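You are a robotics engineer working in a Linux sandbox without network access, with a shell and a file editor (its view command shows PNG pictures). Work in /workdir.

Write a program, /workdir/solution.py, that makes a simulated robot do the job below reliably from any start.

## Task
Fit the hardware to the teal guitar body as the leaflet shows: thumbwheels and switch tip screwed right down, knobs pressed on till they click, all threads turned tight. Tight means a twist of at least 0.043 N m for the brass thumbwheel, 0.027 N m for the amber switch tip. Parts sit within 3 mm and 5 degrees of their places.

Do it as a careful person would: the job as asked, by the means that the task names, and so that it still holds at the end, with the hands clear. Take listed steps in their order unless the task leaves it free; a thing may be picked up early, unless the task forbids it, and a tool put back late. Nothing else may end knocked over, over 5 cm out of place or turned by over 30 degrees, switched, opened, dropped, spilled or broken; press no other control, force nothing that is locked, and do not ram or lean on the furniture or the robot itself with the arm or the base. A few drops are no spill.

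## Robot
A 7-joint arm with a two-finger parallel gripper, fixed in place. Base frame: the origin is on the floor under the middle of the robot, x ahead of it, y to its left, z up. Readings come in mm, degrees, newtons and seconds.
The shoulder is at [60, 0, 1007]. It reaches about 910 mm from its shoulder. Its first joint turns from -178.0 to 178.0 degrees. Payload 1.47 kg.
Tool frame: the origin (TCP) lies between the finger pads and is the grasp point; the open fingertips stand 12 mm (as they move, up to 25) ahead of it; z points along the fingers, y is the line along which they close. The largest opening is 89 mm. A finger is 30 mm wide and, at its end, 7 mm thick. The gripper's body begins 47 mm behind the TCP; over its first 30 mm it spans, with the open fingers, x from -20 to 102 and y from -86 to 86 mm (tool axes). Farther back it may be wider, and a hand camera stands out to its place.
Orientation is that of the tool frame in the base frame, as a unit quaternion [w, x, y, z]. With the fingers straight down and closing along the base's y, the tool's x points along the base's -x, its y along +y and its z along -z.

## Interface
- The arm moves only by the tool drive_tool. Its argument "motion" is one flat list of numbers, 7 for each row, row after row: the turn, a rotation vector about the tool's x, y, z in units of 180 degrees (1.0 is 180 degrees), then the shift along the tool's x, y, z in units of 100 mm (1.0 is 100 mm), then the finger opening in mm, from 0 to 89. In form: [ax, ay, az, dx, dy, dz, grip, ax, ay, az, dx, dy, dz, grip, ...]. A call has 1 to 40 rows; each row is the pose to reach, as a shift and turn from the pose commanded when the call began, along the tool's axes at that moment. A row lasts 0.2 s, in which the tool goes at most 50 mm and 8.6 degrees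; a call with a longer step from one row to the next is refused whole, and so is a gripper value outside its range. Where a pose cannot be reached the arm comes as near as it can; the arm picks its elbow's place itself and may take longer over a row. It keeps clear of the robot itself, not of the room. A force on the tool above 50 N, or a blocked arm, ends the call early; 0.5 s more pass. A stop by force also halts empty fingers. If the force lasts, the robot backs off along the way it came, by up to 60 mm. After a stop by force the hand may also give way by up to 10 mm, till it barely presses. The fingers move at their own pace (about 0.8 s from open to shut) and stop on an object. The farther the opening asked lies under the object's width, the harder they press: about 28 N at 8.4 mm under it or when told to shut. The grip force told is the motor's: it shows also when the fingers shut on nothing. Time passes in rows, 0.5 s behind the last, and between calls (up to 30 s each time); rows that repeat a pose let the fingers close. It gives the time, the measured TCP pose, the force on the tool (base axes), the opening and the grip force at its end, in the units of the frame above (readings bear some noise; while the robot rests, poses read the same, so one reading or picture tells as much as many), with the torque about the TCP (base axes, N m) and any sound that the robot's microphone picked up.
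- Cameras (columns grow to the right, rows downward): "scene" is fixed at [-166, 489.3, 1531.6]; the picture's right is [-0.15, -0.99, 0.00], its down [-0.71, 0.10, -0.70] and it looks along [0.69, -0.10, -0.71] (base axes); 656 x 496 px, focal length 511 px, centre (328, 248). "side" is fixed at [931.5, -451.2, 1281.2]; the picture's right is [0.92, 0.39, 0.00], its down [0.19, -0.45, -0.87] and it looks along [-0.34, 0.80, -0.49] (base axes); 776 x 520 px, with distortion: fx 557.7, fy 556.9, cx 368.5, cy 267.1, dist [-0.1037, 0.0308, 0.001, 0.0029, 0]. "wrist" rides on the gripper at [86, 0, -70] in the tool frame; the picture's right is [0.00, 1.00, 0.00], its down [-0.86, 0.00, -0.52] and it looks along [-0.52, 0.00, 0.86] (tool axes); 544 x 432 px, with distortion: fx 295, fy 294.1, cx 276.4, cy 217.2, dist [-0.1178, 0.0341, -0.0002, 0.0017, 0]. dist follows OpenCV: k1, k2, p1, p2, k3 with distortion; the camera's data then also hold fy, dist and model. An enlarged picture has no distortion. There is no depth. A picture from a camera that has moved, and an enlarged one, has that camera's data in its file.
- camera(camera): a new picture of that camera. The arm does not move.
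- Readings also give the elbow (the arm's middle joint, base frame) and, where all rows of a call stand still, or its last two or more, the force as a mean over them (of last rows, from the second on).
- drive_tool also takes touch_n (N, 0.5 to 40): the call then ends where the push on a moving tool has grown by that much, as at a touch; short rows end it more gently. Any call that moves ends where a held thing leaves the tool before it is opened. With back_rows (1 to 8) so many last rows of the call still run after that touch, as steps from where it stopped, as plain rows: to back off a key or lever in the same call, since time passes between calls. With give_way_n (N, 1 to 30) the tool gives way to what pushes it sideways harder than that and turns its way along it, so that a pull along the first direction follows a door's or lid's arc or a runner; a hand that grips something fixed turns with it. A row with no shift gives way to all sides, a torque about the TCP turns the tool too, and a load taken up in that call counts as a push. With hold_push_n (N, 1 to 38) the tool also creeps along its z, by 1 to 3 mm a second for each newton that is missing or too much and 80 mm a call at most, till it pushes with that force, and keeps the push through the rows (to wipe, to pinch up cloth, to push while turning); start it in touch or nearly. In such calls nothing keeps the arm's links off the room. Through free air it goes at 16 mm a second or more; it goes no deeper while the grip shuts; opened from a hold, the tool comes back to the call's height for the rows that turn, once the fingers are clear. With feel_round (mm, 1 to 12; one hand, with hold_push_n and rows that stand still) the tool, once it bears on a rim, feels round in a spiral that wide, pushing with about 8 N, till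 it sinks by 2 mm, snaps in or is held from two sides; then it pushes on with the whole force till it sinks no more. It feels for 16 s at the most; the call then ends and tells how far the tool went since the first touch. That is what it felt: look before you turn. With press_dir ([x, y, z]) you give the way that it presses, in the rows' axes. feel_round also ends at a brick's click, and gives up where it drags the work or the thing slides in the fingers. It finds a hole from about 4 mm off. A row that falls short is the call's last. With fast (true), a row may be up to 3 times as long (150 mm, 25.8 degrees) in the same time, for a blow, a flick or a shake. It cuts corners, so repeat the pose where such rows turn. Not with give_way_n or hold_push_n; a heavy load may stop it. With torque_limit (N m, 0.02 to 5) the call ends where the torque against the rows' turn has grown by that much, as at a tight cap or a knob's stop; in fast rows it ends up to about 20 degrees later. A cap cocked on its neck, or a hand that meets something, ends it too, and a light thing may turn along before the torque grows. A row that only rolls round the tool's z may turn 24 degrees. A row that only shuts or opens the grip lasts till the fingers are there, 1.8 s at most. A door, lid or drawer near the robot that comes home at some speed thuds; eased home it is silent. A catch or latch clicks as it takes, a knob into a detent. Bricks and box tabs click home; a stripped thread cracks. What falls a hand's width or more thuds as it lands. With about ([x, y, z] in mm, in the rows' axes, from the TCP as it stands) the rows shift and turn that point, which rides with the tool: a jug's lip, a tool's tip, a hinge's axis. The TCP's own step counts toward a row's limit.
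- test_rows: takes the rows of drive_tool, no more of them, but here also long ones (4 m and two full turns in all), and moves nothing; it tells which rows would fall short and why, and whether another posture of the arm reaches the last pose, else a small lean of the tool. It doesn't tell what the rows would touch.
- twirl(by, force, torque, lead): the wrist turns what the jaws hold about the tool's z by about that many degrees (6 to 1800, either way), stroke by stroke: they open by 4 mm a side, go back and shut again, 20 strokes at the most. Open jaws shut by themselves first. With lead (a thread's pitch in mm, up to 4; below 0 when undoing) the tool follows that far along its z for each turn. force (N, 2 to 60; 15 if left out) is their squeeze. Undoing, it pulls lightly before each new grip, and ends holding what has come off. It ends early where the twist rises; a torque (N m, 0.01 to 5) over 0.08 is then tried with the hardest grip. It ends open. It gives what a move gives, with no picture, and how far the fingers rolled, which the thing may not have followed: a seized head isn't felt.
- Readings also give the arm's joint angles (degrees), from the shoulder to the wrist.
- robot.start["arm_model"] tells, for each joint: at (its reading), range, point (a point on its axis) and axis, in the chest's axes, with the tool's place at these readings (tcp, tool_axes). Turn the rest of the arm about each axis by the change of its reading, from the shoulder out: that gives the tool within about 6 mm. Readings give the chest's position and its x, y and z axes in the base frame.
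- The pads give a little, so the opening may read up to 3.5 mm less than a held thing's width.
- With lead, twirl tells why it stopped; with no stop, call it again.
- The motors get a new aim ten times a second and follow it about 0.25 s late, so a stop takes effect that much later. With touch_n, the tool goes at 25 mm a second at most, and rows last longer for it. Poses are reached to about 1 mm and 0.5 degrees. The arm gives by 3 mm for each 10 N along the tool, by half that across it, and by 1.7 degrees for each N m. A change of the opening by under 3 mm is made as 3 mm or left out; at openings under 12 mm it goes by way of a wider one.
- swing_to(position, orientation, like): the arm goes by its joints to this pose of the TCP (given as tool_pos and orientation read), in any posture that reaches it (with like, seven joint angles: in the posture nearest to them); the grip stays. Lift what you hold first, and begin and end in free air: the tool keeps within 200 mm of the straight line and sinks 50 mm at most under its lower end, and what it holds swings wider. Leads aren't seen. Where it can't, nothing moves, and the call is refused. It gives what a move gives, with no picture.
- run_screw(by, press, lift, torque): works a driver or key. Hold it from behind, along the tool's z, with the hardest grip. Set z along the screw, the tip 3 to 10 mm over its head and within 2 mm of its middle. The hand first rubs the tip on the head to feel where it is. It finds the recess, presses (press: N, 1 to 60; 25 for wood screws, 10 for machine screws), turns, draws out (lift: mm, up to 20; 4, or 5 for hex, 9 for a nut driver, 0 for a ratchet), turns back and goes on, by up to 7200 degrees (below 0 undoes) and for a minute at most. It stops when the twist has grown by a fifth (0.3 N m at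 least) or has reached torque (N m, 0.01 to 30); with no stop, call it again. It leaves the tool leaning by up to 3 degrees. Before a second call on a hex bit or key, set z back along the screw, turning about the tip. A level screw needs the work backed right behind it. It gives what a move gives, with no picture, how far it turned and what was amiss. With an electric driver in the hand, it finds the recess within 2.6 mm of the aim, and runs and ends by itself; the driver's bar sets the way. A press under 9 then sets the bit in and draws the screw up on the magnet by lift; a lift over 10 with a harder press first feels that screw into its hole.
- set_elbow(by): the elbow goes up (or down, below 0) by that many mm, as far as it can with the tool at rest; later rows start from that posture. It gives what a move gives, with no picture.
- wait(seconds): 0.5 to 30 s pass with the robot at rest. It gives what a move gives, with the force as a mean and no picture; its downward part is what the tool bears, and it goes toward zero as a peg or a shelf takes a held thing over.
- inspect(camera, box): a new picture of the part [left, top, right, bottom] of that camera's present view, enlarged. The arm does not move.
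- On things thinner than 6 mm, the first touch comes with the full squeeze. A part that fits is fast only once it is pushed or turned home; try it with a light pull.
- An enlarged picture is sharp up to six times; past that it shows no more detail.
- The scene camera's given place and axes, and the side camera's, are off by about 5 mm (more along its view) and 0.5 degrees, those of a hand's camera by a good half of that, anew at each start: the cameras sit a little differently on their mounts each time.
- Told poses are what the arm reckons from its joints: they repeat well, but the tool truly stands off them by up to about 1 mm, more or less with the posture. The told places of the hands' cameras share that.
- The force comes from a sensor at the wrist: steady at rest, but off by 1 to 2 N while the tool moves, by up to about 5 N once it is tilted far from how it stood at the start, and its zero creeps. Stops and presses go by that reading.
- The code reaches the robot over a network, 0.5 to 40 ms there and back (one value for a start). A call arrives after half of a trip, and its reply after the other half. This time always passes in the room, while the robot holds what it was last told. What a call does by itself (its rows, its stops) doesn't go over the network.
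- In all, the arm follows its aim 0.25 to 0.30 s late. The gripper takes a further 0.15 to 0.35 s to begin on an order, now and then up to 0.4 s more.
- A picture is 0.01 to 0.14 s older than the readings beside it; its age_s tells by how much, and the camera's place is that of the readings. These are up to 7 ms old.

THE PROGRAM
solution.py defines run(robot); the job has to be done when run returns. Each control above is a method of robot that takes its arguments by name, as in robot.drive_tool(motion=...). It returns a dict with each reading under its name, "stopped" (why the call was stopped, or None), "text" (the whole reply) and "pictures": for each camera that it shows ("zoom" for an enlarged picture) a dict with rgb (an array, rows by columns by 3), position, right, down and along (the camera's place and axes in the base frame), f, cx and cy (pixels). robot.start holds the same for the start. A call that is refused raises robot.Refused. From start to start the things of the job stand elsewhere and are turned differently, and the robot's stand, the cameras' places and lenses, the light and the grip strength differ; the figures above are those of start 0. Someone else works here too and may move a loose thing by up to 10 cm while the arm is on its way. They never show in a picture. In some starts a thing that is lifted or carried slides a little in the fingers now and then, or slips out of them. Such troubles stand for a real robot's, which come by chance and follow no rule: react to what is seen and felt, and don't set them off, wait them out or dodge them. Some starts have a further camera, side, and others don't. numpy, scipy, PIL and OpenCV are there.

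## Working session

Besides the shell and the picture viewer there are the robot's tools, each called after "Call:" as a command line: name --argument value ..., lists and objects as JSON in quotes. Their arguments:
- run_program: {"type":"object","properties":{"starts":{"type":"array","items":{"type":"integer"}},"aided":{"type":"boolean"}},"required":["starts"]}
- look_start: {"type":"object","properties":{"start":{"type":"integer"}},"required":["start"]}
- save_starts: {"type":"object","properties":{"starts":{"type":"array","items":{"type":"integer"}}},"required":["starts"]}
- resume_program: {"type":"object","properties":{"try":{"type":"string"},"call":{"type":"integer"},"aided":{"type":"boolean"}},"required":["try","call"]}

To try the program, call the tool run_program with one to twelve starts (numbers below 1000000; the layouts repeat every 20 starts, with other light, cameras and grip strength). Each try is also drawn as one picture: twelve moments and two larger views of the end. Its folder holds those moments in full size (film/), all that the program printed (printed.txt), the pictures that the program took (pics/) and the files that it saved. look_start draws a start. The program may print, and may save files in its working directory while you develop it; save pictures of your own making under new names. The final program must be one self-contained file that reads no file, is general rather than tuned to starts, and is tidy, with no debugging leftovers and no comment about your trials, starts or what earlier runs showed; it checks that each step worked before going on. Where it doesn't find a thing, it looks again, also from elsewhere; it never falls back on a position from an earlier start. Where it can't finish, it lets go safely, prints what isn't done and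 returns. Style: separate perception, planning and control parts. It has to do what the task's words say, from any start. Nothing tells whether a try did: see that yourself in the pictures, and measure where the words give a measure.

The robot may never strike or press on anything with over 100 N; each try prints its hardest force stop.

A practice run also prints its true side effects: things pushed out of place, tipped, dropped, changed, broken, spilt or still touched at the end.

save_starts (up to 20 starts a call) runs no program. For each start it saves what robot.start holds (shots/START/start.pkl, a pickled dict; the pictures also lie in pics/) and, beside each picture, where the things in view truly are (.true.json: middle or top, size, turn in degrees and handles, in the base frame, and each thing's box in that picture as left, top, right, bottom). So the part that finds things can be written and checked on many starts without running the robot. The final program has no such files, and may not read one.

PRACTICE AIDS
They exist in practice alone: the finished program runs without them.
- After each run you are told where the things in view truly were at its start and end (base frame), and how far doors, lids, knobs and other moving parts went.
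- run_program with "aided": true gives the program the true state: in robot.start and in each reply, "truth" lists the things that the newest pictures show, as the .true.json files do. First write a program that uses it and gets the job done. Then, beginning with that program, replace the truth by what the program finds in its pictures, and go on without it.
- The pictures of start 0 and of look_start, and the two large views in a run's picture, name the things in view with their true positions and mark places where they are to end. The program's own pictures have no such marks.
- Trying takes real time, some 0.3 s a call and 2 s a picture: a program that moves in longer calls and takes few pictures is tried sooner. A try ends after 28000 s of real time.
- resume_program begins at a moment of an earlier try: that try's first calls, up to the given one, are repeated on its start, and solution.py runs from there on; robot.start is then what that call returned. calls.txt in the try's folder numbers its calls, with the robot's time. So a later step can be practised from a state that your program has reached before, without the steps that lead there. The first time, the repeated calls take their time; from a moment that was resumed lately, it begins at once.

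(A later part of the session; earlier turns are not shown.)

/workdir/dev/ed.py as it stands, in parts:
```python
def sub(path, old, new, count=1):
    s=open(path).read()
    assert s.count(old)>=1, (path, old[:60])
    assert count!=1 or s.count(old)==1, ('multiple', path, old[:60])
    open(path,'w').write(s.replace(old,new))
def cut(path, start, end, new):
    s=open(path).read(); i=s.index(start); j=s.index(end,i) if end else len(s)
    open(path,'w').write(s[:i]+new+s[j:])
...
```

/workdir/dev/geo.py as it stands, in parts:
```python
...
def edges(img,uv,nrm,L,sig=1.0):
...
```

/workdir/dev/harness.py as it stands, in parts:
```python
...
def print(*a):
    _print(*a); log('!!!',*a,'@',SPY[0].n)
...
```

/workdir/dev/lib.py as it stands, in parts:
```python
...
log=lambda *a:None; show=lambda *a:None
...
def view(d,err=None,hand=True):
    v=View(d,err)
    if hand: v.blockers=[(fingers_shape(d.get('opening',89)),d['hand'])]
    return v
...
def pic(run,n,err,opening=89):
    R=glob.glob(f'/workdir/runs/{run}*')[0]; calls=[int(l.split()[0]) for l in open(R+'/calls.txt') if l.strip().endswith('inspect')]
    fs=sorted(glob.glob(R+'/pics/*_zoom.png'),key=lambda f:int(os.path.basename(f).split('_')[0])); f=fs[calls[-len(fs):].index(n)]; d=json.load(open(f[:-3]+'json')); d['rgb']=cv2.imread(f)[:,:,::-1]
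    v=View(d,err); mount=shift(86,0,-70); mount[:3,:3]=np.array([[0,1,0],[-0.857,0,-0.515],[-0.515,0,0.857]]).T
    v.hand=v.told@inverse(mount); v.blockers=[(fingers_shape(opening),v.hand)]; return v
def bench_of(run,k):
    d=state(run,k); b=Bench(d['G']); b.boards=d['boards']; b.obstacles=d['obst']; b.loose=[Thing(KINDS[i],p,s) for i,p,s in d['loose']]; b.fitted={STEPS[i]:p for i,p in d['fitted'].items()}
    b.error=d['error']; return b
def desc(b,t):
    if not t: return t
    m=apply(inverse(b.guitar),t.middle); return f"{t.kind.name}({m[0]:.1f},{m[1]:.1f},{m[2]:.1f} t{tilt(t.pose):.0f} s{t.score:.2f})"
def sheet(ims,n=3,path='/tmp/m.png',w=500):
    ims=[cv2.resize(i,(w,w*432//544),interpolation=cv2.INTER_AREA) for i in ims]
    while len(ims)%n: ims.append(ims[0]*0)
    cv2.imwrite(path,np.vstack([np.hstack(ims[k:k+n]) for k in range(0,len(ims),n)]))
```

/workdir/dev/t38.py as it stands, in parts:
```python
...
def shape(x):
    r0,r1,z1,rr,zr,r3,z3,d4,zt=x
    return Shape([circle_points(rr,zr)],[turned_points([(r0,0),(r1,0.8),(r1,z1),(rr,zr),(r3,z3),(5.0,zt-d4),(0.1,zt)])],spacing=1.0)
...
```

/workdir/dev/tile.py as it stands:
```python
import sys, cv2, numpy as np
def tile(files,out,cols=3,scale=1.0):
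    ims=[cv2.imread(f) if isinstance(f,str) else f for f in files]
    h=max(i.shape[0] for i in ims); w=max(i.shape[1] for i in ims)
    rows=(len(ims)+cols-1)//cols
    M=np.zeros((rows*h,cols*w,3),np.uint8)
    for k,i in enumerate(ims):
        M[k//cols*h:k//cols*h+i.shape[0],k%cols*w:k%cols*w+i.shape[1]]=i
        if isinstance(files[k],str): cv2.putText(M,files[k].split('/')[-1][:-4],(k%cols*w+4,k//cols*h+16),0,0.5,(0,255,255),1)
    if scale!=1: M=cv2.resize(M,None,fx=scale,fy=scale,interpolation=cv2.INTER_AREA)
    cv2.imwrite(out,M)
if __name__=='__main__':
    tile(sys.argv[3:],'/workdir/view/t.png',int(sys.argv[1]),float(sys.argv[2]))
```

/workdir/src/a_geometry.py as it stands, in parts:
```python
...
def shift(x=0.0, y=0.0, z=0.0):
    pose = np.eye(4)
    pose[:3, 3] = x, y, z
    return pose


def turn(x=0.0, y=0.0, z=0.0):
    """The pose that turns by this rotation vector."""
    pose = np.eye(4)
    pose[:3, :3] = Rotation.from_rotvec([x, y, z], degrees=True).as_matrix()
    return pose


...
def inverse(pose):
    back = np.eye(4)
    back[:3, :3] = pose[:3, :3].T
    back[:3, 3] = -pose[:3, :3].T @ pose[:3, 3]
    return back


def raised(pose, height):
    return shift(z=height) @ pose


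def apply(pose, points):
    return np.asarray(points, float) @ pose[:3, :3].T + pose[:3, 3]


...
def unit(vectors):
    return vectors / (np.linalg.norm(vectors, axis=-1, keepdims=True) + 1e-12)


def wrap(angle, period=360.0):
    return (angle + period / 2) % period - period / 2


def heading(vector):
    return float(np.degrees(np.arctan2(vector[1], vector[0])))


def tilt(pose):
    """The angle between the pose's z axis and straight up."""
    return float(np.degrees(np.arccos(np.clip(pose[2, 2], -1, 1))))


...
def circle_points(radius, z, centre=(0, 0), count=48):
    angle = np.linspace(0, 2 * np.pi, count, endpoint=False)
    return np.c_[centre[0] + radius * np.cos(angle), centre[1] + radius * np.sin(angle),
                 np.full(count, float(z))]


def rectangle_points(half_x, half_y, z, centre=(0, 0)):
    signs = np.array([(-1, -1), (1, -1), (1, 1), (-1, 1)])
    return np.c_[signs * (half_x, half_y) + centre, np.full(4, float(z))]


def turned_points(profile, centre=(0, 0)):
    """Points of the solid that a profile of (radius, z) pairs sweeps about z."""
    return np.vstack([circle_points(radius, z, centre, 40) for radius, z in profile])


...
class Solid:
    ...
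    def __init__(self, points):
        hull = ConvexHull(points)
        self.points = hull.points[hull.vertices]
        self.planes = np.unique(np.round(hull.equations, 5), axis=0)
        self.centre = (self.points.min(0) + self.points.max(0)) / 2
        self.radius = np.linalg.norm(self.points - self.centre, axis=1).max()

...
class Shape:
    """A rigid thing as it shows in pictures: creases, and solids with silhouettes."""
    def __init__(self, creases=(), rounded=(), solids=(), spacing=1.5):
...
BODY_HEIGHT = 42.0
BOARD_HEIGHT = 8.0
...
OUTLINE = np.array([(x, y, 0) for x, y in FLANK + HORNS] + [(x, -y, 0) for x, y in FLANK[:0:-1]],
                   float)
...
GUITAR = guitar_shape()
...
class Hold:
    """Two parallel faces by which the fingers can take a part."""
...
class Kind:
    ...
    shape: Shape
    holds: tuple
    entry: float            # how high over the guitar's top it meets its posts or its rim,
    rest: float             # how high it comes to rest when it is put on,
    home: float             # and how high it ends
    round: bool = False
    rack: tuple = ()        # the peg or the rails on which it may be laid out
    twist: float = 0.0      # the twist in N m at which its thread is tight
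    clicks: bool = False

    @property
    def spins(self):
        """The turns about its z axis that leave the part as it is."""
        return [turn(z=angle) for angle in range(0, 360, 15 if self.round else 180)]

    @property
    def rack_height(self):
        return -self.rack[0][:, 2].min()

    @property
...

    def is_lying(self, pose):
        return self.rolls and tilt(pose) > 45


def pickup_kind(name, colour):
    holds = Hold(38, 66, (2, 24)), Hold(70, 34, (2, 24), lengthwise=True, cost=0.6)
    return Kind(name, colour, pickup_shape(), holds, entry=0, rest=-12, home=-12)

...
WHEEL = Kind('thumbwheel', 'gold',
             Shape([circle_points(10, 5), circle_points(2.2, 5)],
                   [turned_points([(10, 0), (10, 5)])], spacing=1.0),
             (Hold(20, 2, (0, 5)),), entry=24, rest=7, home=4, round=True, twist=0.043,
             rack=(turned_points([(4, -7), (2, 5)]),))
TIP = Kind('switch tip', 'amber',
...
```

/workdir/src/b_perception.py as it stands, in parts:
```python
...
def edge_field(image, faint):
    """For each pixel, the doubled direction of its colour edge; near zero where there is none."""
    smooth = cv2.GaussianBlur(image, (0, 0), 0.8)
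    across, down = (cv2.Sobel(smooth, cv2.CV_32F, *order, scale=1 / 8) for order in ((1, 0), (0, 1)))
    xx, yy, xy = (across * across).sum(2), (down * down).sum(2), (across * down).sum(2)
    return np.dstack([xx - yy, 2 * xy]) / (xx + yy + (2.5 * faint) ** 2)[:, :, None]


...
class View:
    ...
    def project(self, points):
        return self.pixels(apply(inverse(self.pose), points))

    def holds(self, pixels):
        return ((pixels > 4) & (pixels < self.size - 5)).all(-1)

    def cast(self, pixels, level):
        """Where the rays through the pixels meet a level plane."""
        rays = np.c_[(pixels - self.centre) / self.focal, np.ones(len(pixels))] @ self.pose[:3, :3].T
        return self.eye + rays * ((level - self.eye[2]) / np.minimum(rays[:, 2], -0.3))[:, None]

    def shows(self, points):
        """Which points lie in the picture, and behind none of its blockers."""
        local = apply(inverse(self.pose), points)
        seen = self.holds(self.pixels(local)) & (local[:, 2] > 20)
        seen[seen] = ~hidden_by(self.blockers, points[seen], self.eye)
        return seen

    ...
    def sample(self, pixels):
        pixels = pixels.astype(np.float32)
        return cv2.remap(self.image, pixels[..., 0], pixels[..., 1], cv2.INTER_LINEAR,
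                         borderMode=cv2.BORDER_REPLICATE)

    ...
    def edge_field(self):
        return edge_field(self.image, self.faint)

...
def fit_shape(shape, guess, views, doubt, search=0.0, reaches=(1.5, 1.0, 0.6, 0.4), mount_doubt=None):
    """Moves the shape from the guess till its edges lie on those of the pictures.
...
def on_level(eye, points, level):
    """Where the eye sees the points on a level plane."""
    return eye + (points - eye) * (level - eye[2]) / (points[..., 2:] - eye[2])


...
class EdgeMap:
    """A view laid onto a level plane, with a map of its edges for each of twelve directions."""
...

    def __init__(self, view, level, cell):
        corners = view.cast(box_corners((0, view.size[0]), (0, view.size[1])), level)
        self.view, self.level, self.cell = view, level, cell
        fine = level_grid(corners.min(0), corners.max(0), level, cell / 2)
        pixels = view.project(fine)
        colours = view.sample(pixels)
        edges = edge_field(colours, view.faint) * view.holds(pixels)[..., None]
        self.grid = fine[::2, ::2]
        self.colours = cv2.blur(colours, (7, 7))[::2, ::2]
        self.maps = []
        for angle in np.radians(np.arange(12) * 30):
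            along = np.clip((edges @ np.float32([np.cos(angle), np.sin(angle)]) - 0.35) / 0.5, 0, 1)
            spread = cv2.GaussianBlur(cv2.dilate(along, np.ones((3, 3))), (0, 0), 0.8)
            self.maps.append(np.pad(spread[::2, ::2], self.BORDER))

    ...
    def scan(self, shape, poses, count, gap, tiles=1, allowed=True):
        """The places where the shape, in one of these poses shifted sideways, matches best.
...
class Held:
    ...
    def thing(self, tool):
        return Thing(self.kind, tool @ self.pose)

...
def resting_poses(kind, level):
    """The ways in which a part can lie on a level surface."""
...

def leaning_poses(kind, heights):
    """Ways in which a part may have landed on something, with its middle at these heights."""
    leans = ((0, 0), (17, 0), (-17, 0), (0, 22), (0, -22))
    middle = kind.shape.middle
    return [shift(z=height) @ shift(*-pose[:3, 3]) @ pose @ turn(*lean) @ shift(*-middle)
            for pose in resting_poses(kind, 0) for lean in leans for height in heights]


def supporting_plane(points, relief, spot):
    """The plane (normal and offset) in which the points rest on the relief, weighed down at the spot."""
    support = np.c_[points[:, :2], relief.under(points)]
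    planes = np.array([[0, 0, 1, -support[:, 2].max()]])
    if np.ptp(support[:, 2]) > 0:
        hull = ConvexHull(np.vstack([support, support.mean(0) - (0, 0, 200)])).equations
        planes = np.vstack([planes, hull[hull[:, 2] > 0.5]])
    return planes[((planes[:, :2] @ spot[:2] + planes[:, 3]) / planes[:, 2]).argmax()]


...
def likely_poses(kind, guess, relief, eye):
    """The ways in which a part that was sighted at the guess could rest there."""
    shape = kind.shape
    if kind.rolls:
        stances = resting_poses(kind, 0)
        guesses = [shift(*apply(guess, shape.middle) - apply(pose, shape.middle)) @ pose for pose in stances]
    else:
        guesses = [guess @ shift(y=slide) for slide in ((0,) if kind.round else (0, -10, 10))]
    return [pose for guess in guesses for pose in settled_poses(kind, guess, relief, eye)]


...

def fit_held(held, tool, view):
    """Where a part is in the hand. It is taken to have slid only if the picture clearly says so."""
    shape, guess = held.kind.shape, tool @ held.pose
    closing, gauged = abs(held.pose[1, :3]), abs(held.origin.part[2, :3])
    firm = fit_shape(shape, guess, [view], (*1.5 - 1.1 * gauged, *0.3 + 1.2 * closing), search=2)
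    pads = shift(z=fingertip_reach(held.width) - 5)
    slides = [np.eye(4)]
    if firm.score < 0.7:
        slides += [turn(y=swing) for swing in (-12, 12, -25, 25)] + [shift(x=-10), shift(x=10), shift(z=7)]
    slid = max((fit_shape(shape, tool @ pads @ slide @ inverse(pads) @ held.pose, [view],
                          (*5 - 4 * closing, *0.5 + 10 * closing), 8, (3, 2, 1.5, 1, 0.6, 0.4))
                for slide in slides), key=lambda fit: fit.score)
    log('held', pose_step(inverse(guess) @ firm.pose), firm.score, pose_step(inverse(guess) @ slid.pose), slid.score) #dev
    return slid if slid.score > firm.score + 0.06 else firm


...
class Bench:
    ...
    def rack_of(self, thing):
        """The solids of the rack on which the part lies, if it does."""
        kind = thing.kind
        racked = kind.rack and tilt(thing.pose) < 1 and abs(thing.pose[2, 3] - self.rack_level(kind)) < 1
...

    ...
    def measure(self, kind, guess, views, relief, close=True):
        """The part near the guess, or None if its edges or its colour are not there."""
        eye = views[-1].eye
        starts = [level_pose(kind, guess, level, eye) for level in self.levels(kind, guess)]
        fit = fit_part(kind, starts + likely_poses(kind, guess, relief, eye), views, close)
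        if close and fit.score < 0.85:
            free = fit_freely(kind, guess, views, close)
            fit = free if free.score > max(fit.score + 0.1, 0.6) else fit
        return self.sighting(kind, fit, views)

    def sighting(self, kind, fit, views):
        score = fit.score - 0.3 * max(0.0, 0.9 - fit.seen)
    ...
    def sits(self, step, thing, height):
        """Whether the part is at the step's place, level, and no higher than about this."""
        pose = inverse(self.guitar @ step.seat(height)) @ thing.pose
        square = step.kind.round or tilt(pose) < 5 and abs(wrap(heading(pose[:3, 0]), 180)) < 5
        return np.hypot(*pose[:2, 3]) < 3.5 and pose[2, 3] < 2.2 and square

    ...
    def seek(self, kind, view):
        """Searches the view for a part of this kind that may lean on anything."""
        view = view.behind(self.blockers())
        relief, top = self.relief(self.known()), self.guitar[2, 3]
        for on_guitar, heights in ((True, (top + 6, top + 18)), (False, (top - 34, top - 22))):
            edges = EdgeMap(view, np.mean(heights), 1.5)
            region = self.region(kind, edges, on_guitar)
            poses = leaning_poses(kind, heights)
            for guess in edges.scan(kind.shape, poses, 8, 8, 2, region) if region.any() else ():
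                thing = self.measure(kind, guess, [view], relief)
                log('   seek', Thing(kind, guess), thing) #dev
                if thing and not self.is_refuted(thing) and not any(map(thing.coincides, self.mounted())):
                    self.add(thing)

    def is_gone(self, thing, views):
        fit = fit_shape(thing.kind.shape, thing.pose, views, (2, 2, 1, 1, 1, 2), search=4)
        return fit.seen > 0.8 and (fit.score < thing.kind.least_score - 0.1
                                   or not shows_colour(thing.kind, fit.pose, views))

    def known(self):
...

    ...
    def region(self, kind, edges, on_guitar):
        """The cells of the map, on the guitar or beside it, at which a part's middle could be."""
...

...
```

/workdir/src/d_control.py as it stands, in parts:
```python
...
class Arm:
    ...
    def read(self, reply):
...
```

View /tmp/m.png

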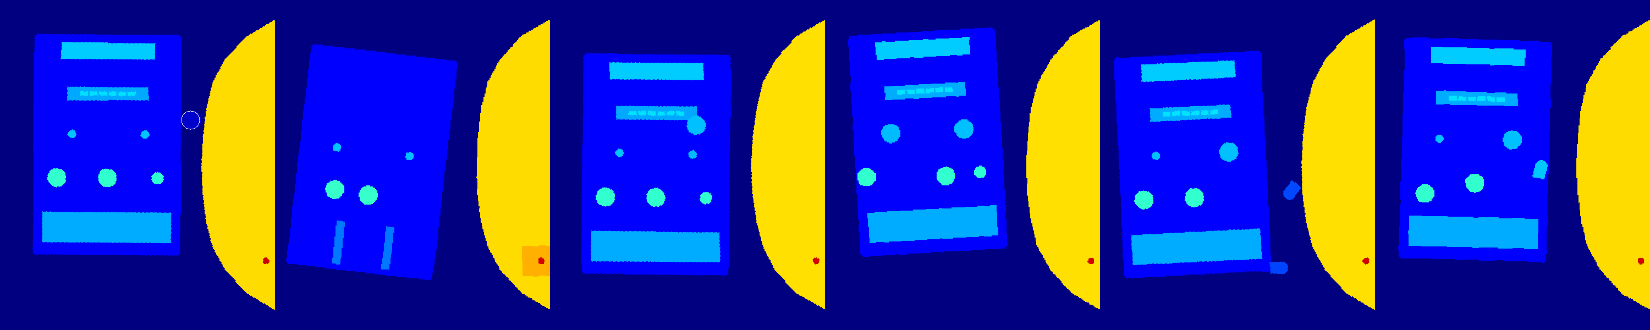

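```bash
cd /workdir && dev/L 024_start56 19 75 170 -q | grep "T \|examine\|!!!\|INJ\|plan\|measured\|seek\|^round" | cut -c1-150 | head -40; echo; dev/L 024_start55 19 160 170 -q | grep "T \|examine\|!!!\|INJ\|plan\|measured" | cut -c1-150 | head -44
```

```text
examine thumb(-348.6,34.3,-24.5 t0 s0.93) thumb(-348.1,33.9,-24.4 t0 s0.93)
plan w20 f-3.0 c0.8 o32/32 p-0/0 r1/4 at [495.06 456.48 776.66]
measured thumb(-348.2,33.8,-24.0 t0 s0.96)
plan w20 f-3.0 c0.8 o32/32 p-0/0 r1/4 at [495.02 456.61 777.07]
  T 27 thumbw 496,457,765 y-86 t0
  T 28 thumbw 496,457,773 y-86 t0
INJECT thumbwheel 3 6
  T 29 thumbw 504,351,757 y39 t90
!!! Trying again: (injected) slipped. @ 29
seek thumb(-268.9,38.1,-34.0 t22 s1.00) thumb(-267.5,38.6,-24.5 t0 s0.92)
seek thumb(-267.8,130.1,-34.0 t22 s1.00) None
seek thumb(-273.0,81.1,-34.0 t22 s1.00) None
seek thumb(-248.1,-9.8,-34.0 t17 s1.00) None
seek thumb(-365.2,-9.0,-22.0 t0 s1.00) None
seek thumb(-280.7,79.6,-34.0 t22 s1.00) None
seek thumb(-323.7,78.7,-34.0 t22 s1.00) None
seek thumb(-334.4,77.3,-34.0 t22 s1.00) None
round [516.1 306.8 760.63] ring(317.6,-50.4,-30.3 t0 s0.83) ring(403.4,-2.4,-30.5 t0 s0.89) pickub(297.3,82.0,-20.9 t0 s0.88) pickug(397.5,97.8,-20.8 
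seek thumb(-102.6,41.3,6.0 t22 s1.00) None
seek thumb(-53.4,39.1,6.0 t22 s1.00) None
seek thumb(-271.9,39.9,-34.0 t17 s1.00) thumb(-268.7,39.1,-24.5 t0 s0.87)
seek thumb(-249.5,-9.5,-34.0 t22 s1.00) None
seek thumb(-275.9,84.4,-34.0 t0 s1.00) None
seek thumb(-341.5,74.8,-22.0 t22 s1.00) None
seek thumb(-364.6,-14.3,-22.0 t17 s1.00) None
seek thumb(-270.7,133.5,-34.0 t22 s1.00) None
seek thumb(-279.8,79.9,-22.0 t0 s1.00) None
seek thumb(-265.8,33.7,-34.0 t22 s1.00) None
round [516.1 306.8 760.63] ring(317.6,-50.4,-30.3 t0 s0.83) ring(403.4,-2.4,-30.5 t0 s0.89) pickub(297.3,82.0,-20.9 t0 s0.88) pickug(397.5,97.8,-20.8 
examine thumb(-267.5,38.6,-24.5 t0 s0.92) thumb(-267.9,38.8,-24.5 t0 s0.98)
plan w20 f-3.0 c0.8 o32/32 p-0/0 r-5/4 at [501.07 376.4 776.65]
measured thumb(-268.6,38.3,-24.1 t0 s0.97)
plan w20 f-3.0 c0.8 o32/32 p-0/0 r-4/4 at [500.47 377. 777.04]
!!! Trying again: the fingers met something beside the thumbwheel. @ 42
seek thumb(-269.4,41.2,-34.0 t0 s1.00) thumb(-268.8,39.1,-24.5 t0 s1.00)
seek thumb(-342.0,73.9,-22.0 t17 s1.00) None
seek thumb(-280.4,79.0,-22.0 t22 s1.00) None
seek thumb(-334.9,80.4,-34.0 t22 s1.00) None
seek thumb(-324.1,81.8,-34.0 t22 s1.00) None
seek thumb(-250.1,-11.2,-34.0 t17 s1.00) None

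examine thumb(-343.2,11.7,-24.5 t0 s0.87) thumb(-343.4,11.8,-24.5 t0 s1.00)
plan w20 f-3.0 c0.8 o32/32 p-0/-0 r5/-5 at [172.38 665.46 776.84]
measured thumb(-343.1,11.5,-24.3 t0 s0.98)
plan w20 f-3.0 c0.8 o32/32 p0/-0 r5/-5 at [172.31 665.05 777.06]
  T 36 thumbw 172,667,765 y-43 t0
!!! Trying again: the part slipped out of the fingers. @ 37
examine thumb(-341.3,12.4,-31.5 t0 s0.90) thumb(-343.0,12.8,-24.5 t0 s0.95)
plan w20 f-3.0 c0.8 o32/32 p0/-0 r5/-5 at [173.29 665.91 776.85]
measured thumb(-343.1,12.0,-24.2 t0 s0.97)
plan w20 f-3.0 c0.8 o32/32 p0/-0 r5/-5 at [172.68 665.38 777.14]
  T 51 thumbw 172,666,773 y-36 t0
INJECT thumbwheel 3 6
  T 52 thumbw 253,630,757 y-68 t124
!!! Trying again: (injected) slipped. @ 52
examine thumb(-262.6,11.1,-24.5 t0 s0.89) thumb(-263.1,11.0,-24.5 t0 s0.90)
plan w20 f-3.0 c0.8 o32/32 p0/-0 r14/-5 at [228.82 608.34 776.84]
measured thumb(-263.3,10.5,-24.6 t0 s0.93)
plan w20 f-3.0 c0.9 o32/32 p0/-0 r15/-5 at [228.3 608.17 776.77]
  T 66 thumbw 229,609,758 y-44 t2
  T 67 thumbw 229,609,764 y-44 t2
  T 68 thumbw 229,609,774 y-44 t2
  T 69 thumbw 391,468,817 y-43 t2
  T 72 thumbw 397,478,811 y-43 t2
  T 76 thumbw 397,480,812 y-44 t1
  T 77 thumbw 397,480,808 y-55 t5
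  T 79 thumbw 397,480,791 y-54 t0
  T 96 thumbw 396,479,789 y48 t0
examine thumb(-260.9,43.3,-24.4 t0 s0.60) None
  T 127 napkin 509,1021,758 y0 t0
  T 143 t-shir 1034,474,774 y0 t0
!!! Trying again: no thumbwheel is to be seen. @ 148
```

```bash
cd /workdir && for r in 024_start56 024_start55; do grep inspect runs/$r/calls.txt | awk '{print $1}' | head -32 | tr '\n' ' '; echo; done; cat > /tmp/a.py <<'E'
exec(open('/workdir/dev/lib.py').read())
ims=[]
for run,n in (('024_start56',33),('024_start56',35),('024_start56',38),('024_start55',56),('024_start55',100),('024_start55',101)):
    try: v=pic(run,n,None); ims.append(v.image[:,:,::-1].astype(np.uint8))
    except Exception as e: print(run,n,e)
sheet(ims)
E
python3 /tmp/a.py
```

```text
5 7 8 9 10 12 14 16 18 20 21 23 33 35 37 38 40 46 48 50 51 53 60 61 68 109 111 113 115 117 119 121 
5 7 8 9 10 14 16 17 18 19 21 23 25 27 29 30 32 41 43 44 46 56 58 60 61 63 70 71 83 117 119 120 
024_start55 100 100 is not in list
024_start55 101 101 is not in list
```

View /tmp/m.png

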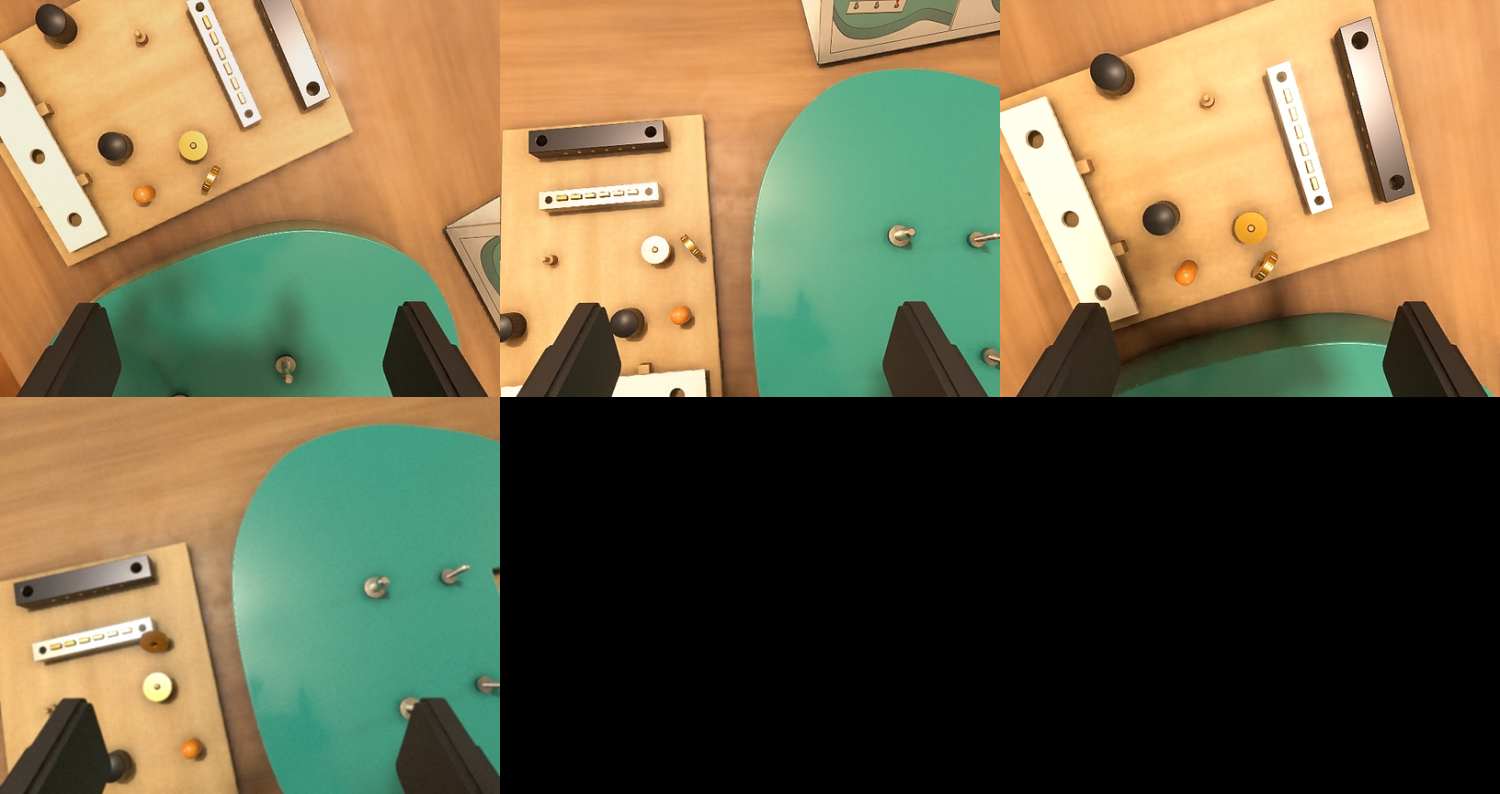

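```bash
cd /workdir && cp -r src src_v2 && cat > dev/t40.py <<'E'
exec(open('/workdir/dev/lib.py').read())
import re
def chamfer(pose,view,level=5):
    rings=[circle_points(r,level) for r in (2.62,3.5)]
    seen=np.all([view.shows(apply(pose,r)) for r in rings],axis=0)
    a,b=[view.sample(view.project(apply(pose,r[seen]))[None])[0] for r in rings]
    d=np.linalg.norm(a-b,axis=1)/(np.linalg.norm(b,axis=1)+30)
    return np.round(np.percentile(d,[25,50,75]),3)
for R in sorted(glob.glob('/workdir/runs/02[1-4]*')):
    run=os.path.basename(R)
    try: b=bench_of(run,0)
    except Exception: continue
    L=open(R+'/log.txt').read().split('\n')
    ex=sorted(int(os.path.basename(f)[1:5]) for f in glob.glob(R+'/o*_examine0.jpg')); tk=sorted(int(os.path.basename(f)[1:5]) for f in glob.glob(R+'/o*_take0.jpg'))
    out=[]
    for key,calls in (('examine',ex),('measured',tk)):
        for l,n in list(zip([l for l in L if l.startswith(key)],calls))[:6]:
            m=re.search(r'thumb\((\S+),(\S+),(\S+) t0 s\S+\)$',l)
            if not m: continue
            pose=b.guitar@shift(*map(float,m.groups()))@shift(z=-2.5); v=pic(run,n,b.error,89 if key=='examine' else 32)
            f=fit_shape(WHEEL.shape,pose,[v],(3,3,0.5,0.05,0.05,0.01),4)
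            c=chamfer(f.pose,v); out.append(f"{key[0]}{n}:{c[1]:.3f}/{c[2]:.2f}")
    print(run[2:],' '.join(out))
E
python3 dev/t40.py
```

```text
1_start40 e20:0.013/0.02 e77:0.015/0.02 m23:0.029/0.04 m80:0.030/0.04
1_start41 e29:0.011/0.02 e84:0.010/0.02 m32:0.026/0.04 m87:0.021/0.03
1_start42 e20:0.011/0.02 e74:0.012/0.02 m23:0.021/0.03 m77:0.023/0.03
1_start43 e20:0.007/0.01 e74:0.011/0.01 m23:0.022/0.03 m77:0.021/0.02
1_start45 e20:0.011/0.02 e76:0.015/0.02 m23:0.016/0.03 m79:0.014/0.02
1_start46 e20:0.010/0.01 e71:0.009/0.01 m23:0.016/0.02 m74:0.015/0.02
3_start47 e20:0.017/0.03 e75:0.019/0.03 m23:0.024/0.04 m78:0.024/0.03
3_start48 e20:0.017/0.02 e74:0.018/0.02 m23:0.016/0.02 m77:0.020/0.02
3_start49 e20:0.015/0.02 e76:0.016/0.02 m23:0.017/0.02 m79:0.017/0.02
3_start50 e20:0.018/0.03 e74:0.020/0.03 m23:0.024/0.03 m77:0.024/0.04
3_start51 e20:0.017/0.02 e72:0.017/0.02 m23:0.017/0.02 m75:0.019/0.03
3_start52 e29:0.023/0.03 e78:0.021/0.03 m32:0.027/0.04 m81:0.026/0.03
3_start57 e20:0.018/0.02 e72:0.018/0.02 m23:0.017/0.02 m75:0.018/0.02
3_start58 e29:0.018/0.03 e85:0.018/0.03 m32:0.018/0.02 m88:0.020/0.03
4_start53 e20:0.016/0.02 e35:0.011/0.02 e88:0.019/0.04 e105:0.021/0.03 m23:0.021/0.03 m38:0.014/0.02 m91:0.015/0.02 m108:0.021/0.02
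4_start54 e20:0.016/0.02 e37:0.015/0.02 e94:0.299/0.37 e101:0.219/0.28 e108:0.626/0.67 e115:0.232/0.35 m23:0.015/0.03 m40:0.019/0.03
4_start55 e29:0.010/0.02 e43:0.017/0.02 e60:0.009/0.02 m32:0.025/0.03 m46:0.025/0.03 m63:0.023/0.03
4_start56 e20:0.021/0.03 e37:0.015/0.02 e50:0.009/0.01 m23:0.019/0.03 m40:0.019/0.03 m53:0.022/0.03
4_start59 e20:0.018/0.03 e35:0.016/0.02 e86:0.019/0.03 e103:0.150/0.26 m23:0.012/0.02 m38:0.015/0.02 m89:0.017/0.03 m106:0.449/0.51
4_start61 e29:0.022/0.03 e46:0.029/0.03 e96:0.021/0.03 e114:0.034/0.04 m32:0.025/0.04 m49:0.036/0.05 m99:0.027/0.04 m117:0.026/0.03
```

```bash
cd /workdir && cat dev/ed.py && cat > /tmp/e.py <<'E'
exec(open('/workdir/dev/ed.py').read())
sub(A,'''    clicks: bool = False

''','''    clicks: bool = False
    chamfer: float = 0.0    # where its faces differ only by a chamfer round the hole's lower end: its radius

''')
sub(A,'''    def is_lying(self, pose):
        return self.rolls and tilt(pose) > 45
''','''    def is_lying(self, pose):
        return self.round and abs(tilt(pose) - 90) < 45

    def flipped(self, pose):
        """The pose after the part has been turned upside down on the spot."""
        return pose @ shift(z=self.shape.high[2]) @ turn(x=180)
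''')
sub(A,'''             Shape([circle_points(10, 5), circle_points(2.2, 5)],
                   [turned_points([(10, 0), (10, 5)])], spacing=1.0),
             (Hold(20, 2, (0, 5)),), entry=24, rest=7, home=4, round=True, twist=0.043,
             rack=(turned_points([(4, -7), (2, 5)]),))''','''             Shape([circle_points(radius, z) for radius in (10, 2.2) for z in (0, 5)],
                   [turned_points([(10, 0), (10, 5)])], spacing=1.0),
             (Hold(20, 2, (0, 5)),), entry=24, rest=7, home=4, round=True, twist=0.043, chamfer=2.6,
             rack=(turned_points([(4, -7), (2, 5)]),))''')
cut(B,'def leaning_poses','def supporting_plane','''def leaning_poses(kind, heights):
    """Ways in which a part may have landed on something, with its middle at these heights, in groups."""
    if kind.round:
        groups = [[turn(z=yaw) @ turn(x=lean) for lean in leans for yaw in range(0, 360, 24 if lean else 360)]
                  for leans in ((0, 22, 45), (68, 90, 110))]
    else:
        groups = [[pose @ turn(*lean) for pose in resting_poses(kind, 0)
                   for lean in ((0, 0), (17, 0), (-17, 0), (0, 22), (0, -22))]]
    return [[shift(z=height) @ pose @ shift(*-kind.shape.middle) for pose in group for height in heights]
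            for group in groups]


''')
sub(B,'''    if kind.rolls:
        stances = resting_poses(kind, 0)
''','''    if kind.round:
        stances = resting_poses(kind, 0) + [guess] * kind.is_lying(guess)
''')
sub(B,'''for slide in ((0,) if kind.round else (0, -10, 10))]''','''for slide in (0, -10, 10)]''')
sub(B,'''def fit_held(''','''def true_side(kind, pose, guess, view):
    """The pose or its flipped twin, as the chamfer tells; seen edge-on, the one nearer to the guess."""
    facing = unit(view.eye - pose[:3, 3]) @ pose[:3, 2]
    face = kind.shape.high[2] * (facing > 0)
    rings = [apply(pose, circle_points(kind.chamfer + out, face)) for out in (0, 0.9)]
    seen = view.shows(rings[0]) & view.shows(rings[1])
    if abs(facing) < 0.4 or seen.mean() < 0.5:
        wrong = pose[:3, 2] @ guess[:3, 2] < 0
    else:
        inner, outer = view.sample(view.project(np.array(rings)[:, seen]))
        contrast = np.linalg.norm(inner - outer, axis=1) / (np.linalg.norm(outer, axis=1) + 30)
        log('chamfer', np.median(contrast), facing) #dev
        wrong = (np.median(contrast) > 0.08) == (facing > 0)
    return kind.flipped(pose) if wrong else pose


def fit_held(''')
sub(B,'''            fit = free if free.score > max(fit.score + 0.1, 0.6) else fit
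''','''            fit = free if free.score > max(fit.score + 0.1, 0.6) else fit
        if close and kind.chamfer:
            fit.pose = true_side(kind, fit.pose, guess, views[-1])
''')
sub(B,'''            poses = leaning_poses(kind, heights)
            for guess in edges.scan(kind.shape, poses, 8, 8, 2, region) if region.any() else ():
''','''            groups = leaning_poses(kind, heights) if region.any() else ()
            for guess in (guess for poses in groups for guess in edges.scan(kind.shape, poses, 8, 8, 2, region)):
''')
sub(B,'''        square = step.kind.round or tilt(pose) < 5 and abs(wrap(heading(pose[:3, 0]), 180)) < 5
''','''        square = tilt(pose) < 20 if step.kind.round else max(tilt(pose), abs(wrap(heading(pose[:3, 0]), 180))) < 5
''')
E
python3 /tmp/e.py; cat dev/t34.py; cat > dev/t41.py <<'E'
exec(open('/workdir/dev/lib.py').read())
for run,k,calls,true in (('024_start56',0,(33,35,38,46,48),(504,351,757)),('024_start55',0,(56,58,61),(253,630,757))):
    for n in calls:
        b=bench_of(run,k); b.loose=[t for t in b.loose if t.kind is not WHEEL]
        v=pic(run,n,b.error); t0=time.process_time()
        b.seek(WHEEL,v)
        print(run,n,'true',np.round(apply(inverse(b.guitar),true)),[desc(b,t) for t in b.loose if t.kind is WHEEL],round(time.process_time()-t0,1))
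E
python3 dev/t41.py
```

```text
def sub(path, old, new, count=1):
    s=open(path).read()
    assert s.count(old)>=1, (path, old[:60])
    assert count!=1 or s.count(old)==1, ('multiple', path, old[:60])
    open(path,'w').write(s.replace(old,new))
def cut(path, start, end, new):
    s=open(path).read(); i=s.index(start); j=s.index(end,i) if end else len(s)
    open(path,'w').write(s[:i]+new+s[j:])
A,B,C,D,E=[f'/workdir/src/{n}.py' for n in ('a_geometry','b_perception','c_planning','d_control','e_job')]
exec(open('/workdir/dev/lib.py').read())
ims=[]
for run,k,call,kind,drop in (('021_start41',4,219,RING,(398,-119)),('021_start46',3,190,GOLD_PICKUP,None),('021_start45',5,195,RING,None)):
    b=bench_of(run,k); v=pic(run,call,b.error)
    if drop: b.loose=[t for t in b.loose if np.hypot(*(apply(inverse(b.guitar),t.middle)[:2]-drop))>20]
    else: b.loose=[t for t in b.loose if t.kind is not kind]
    log=lambda *a:print('  ',desc(b,a[1]),desc(b,a[2]))
    t0=time.time(); b.seek(kind,v); print(run,round(time.time()-t0,1),[desc(b,t) for t in b.loose if t.kind is kind])
    ims.append(overlay(v,[(kind.shape,t.pose) for t in b.loose if t.kind is kind]))
sheet(ims)
024_start56 33 true [-243.   41.  -25.] ['thumbwheel(-268.3,37.5,-31.5 t180 s0.95)'] 3.8
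024_start56 35 true [-243.   41.  -25.] ['thumbwheel(-197.3,5.4,10.0 t90 s0.67)', 'thumbwheel(-199.4,51.0,10.0 t89 s0.54)', 'thumbwheel(-270.9,39.8,-31.5 t180 s0.85)', 'thumbwheel(-334.5,68.7,-19.8 t78 s0.65)', 'thumbwheel(-310.4,70.0,-19.8 t78 s0.74)'] 4.1
024_start56 38 true [-243.   41.  -25.] ['thumbwheel(-268.0,38.8,-24.5 t180 s0.88)', 'thumbwheel(-242.3,41.0,-24.0 t90 s0.73)'] 3.2
024_start56 46 true [-243.   41.  -25.] ['thumbwheel(-268.8,39.2,-24.5 t180 s1.00)'] 3.8
024_start56 48 true [-243.   41.  -25.] ['thumbwheel(-269.1,39.5,-21.1 t15 s0.98)', 'thumbwheel(-263.1,-43.6,-22.7 t57 s0.65)', 'thumbwheel(-316.5,-46.8,-23.7 t57 s0.60)'] 3.8
024_start55 56 true [-261.   43.  -25.] ['thumbwheel(-264.1,11.2,-28.8 t14 s0.96)'] 4.3
024_start55 58 true [-261.   43.  -25.] ['thumbwheel(-262.9,11.4,-23.7 t33 s0.90)'] 4.0
024_start55 61 true [-261.   43.  -25.] ['thumbwheel(-263.0,11.1,-24.5 t0 s1.00)', 'thumbwheel(-259.6,42.6,-24.5 t0 s0.57)'] 3.9
```

```bash
cd /workdir && cat > /tmp/e.py <<'E'
exec(open('/workdir/dev/ed.py').read())
sub(B,'''    if abs(facing) < 0.4 or seen.mean() < 0.5:
''','''    if abs(facing) < 0.4 or seen.mean() < 0.5 or view.focal < 4 * np.linalg.norm(view.eye - pose[:3, 3]):
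''')
sub(B,'''as the chamfer tells; seen edge-on, the one nearer to the guess."""''','''as the chamfer tells; where that can't show, the one nearer to the guess."""''')
sub(B,'''    def __init__(self, view, level, cell):
        corners = view.cast(''','''    def __init__(self, view, level, cell, ignored=()):
        """The edges along the ignored outlines, and those of the view's blockers, are left out."""
        corners = view.cast(''')
sub(B,'''        edges = edge_field(colours, view.faint) * view.holds(pixels)[..., None]
''','''        wanted = view.holds(pixels).astype(np.uint8)
        for outline, filled in ignored:
            cells = np.int32((on_level(view.eye, outline, level) - fine[0, 0])[:, :2] * 2 / cell)
            cv2.polylines(wanted, [cv2.convexHull(cells) if filled else cells], True, 0, int(9 / cell))
            if filled:
                cv2.fillConvexPoly(wanted, cv2.convexHull(cells), 0)
        edges = edge_field(colours, view.faint) * wanted[..., None]
''')
sub(B,'''            edges = EdgeMap(view, np.mean(heights), 1.5)
''','''            edges = EdgeMap(view, np.mean(heights), 1.0, self.outlines())
''')
sub(B,'''    def is_gone(self''','''    def outlines(self):
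        """The edges of all that is known, each with whether it bounds a solid."""
        rims = [apply(raised(pose, z), points) for pose, points, depth in
                [(self.guitar, OUTLINE, BODY_HEIGHT)] + [(board, rectangle_points(80, 120, 8), BOARD_HEIGHT) for board in self.boards]
                for z in (0, -depth)]
        shapes = [(GUITAR, self.guitar)] + [(thing.kind.shape, thing.pose) for thing in self.known()]
        solids = [apply(pose, solid.points) for shape, pose in shapes for solid in shape.solids]
        return [(rim, False) for rim in rims] + [(points, True) for points in solids + self.obstacles]

    def is_gone(self''')
E
python3 /tmp/e.py; cat > dev/t41.py <<'E'
exec(open('/workdir/dev/lib.py').read())
ims=[]
for run,k,calls,true in (('024_start56',0,(33,35,38,46,48),(504,351,757)),('024_start55',0,(56,58,61),(253,630,757))):
    for n in calls:
        b=bench_of(run,k); w=[t for t in b.loose if t.kind is WHEEL]; gone=min(w,key=lambda t:apply(inverse(b.guitar),t.middle)[0]); b.loose.remove(gone); b.obstacles+=b.rack_of(gone)
        v=pic(run,n,b.error); t0=time.process_time(); T=apply(inverse(b.guitar),true); seen=[]
        def log(*a):
            if a[0].strip()=='seek': seen.append(a[1:])
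        b.seek(WHEEL,v)
        print(run,n,'true',np.round(T),[desc(b,t)[10:] for t in b.loose if t.kind is WHEEL],round(time.process_time()-t0,1),len(seen))
        print('     near',[(i,desc(b,g)[10:],desc(b,t)) for i,(g,t) in enumerate(seen) if np.linalg.norm((g.middle-true)[:2])<10])
        e=EdgeMap(v,b.table+14,1.0,b.outlines()); m=np.max(e.maps,axis=0)[130:-130,130:-130]
        ims.append(np.uint8(np.dstack([m]*3)*255)[::-1])
sheet(ims,4,w=450)
E
python3 dev/t41.py
```

```text
024_start56 33 true [-243.   41.  -25.] ['(-268.6,38.9,-24.5 t0 s0.85)', '(-242.0,40.9,-24.0 t90 s0.61)'] 3.8 20
     near [(11, '(-242.5,37.8,-22.0 t45 s1.00)', 'thumbwheel(-242.0,40.9,-24.0 t90 s0.61)'), (12, '(-241.3,38.2,-34.0 t90 s1.00)', 'thumbwheel(-242.0,40.9,-24.0 t89 s0.60)')]
024_start56 35 true [-243.   41.  -25.] ['(-268.6,38.9,-24.5 t0 s0.85)', '(-21.9,213.3,-32.6 t61 s0.63)', '(-5.2,216.1,-32.2 t60 s0.72)', '(-38.3,210.3,-32.4 t60 s0.70)', '(-107.0,198.0,-32.4 t60 s0.68)', '(-74.4,203.6,-32.1 t60 s0.74)', '(-54.7,207.3,-32.4 t60 s0.73)'] 3.9 26
     near []
024_start56 38 true [-243.   41.  -25.] ['(-268.6,38.9,-24.5 t0 s0.85)', '(-242.3,41.0,-24.0 t90 s0.75)'] 2.4 15
     near [(3, '(-239.3,40.9,-34.0 t45 s1.00)', 'thumbwheel(-242.3,41.0,-24.0 t90 s0.75)'), (4, '(-243.5,33.8,-34.0 t45 s1.00)', None), (5, '(-246.4,45.1,-34.0 t45 s1.00)', None), (7, '(-243.0,40.4,-22.0 t110 s1.00)', 'thumbwheel(-242.6,40.5,-23.9 t89 s0.63)')]
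024_start56 46 true [-243.   41.  -25.] ['(-268.8,39.2,-24.5 t0 s1.00)', '(-243.0,41.0,-24.0 t90 s0.62)'] 3.4 22
     near [(7, '(-241.8,38.3,-34.0 t45 s1.00)', None), (14, '(-242.8,43.4,-34.0 t90 s1.00)', 'thumbwheel(-243.0,41.0,-24.0 t90 s0.62)')]
024_start56 48 true [-243.   41.  -25.] ['(-268.6,38.9,-24.5 t0 s0.85)'] 4.5 28
     near [(20, '(-238.5,37.9,-34.0 t90 s1.00)', None)]
024_start55 56 true [-261.   43.  -25.] ['(-264.2,11.2,-29.5 t11 s0.94)'] 3.2 13
     near [(1, '(-260.0,43.7,-34.0 t22 s1.00)', None)]
024_start55 58 true [-261.   43.  -25.] ['(-261.0,40.9,-33.1 t56 s0.69)', '(-263.8,9.2,-28.6 t25 s0.90)'] 3.6 21
     near [(5, '(-260.1,40.8,-34.0 t45 s1.00)', 'thumbwheel(-261.0,40.9,-33.1 t56 s0.69)'), (18, '(-256.9,46.1,-22.0 t110 s1.00)', None)]
024_start55 61 true [-261.   43.  -25.] ['(-263.0,11.1,-24.5 t0 s1.00)', '(-259.6,42.6,-24.5 t0 s0.57)'] 2.8 14
     near [(0, '(-259.2,44.7,-34.0 t22 s1.00)', 'thumbwheel(-259.6,42.6,-24.5 t0 s0.56)'), (6, '(-258.5,42.5,-34.0 t68 s1.00)', 'thumbwheel(-259.6,42.6,-24.5 t0 s0.57)')]
```

View /tmp/m.png

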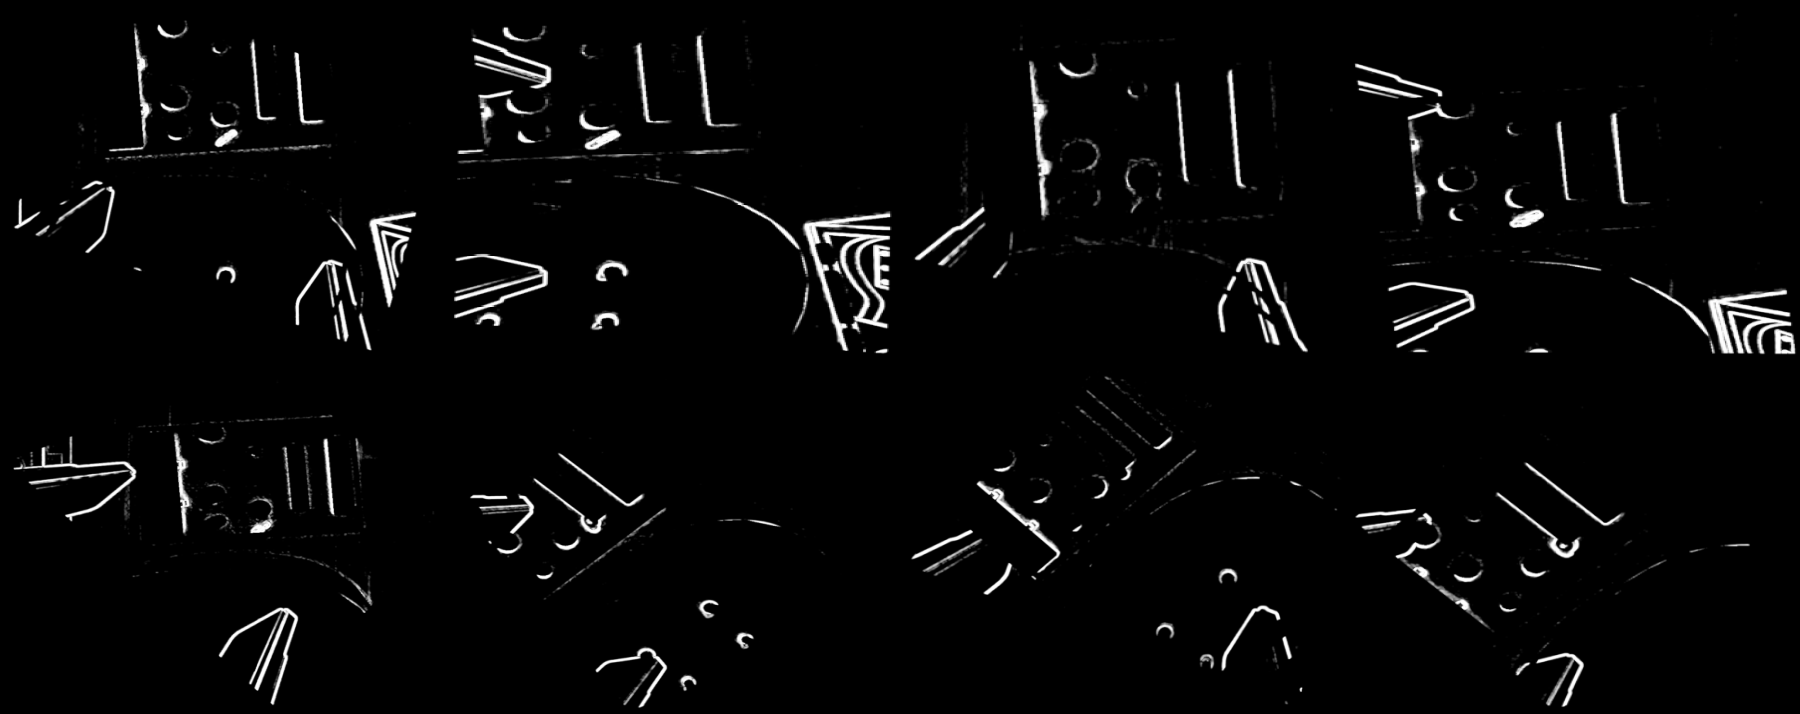

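```bash
cd /workdir && cat > /tmp/a.py <<'E'
exec(open('/workdir/dev/lib.py').read())
ims=[]
for run,n in (('024_start56',33),('024_start55',56)):
    b=bench_of(run,0); v=pic(run,n,b.error); im=cv2.resize(v.image[:,:,::-1].astype(np.uint8),None,fx=1.6,fy=1.6,interpolation=cv2.INTER_CUBIC)
    for o,f in b.outlines():
        p=np.int32(((v.project(o)+.5)*1.6-.5)*16); cv2.polylines(im,[cv2.convexHull(p) if f else p],True,(255,0,0),1,cv2.LINE_AA,4)
    ims.append(im)
cv2.imwrite('/tmp/m.png',np.hstack(ims))
E
python3 /tmp/a.py
```

```text
(no output)
```

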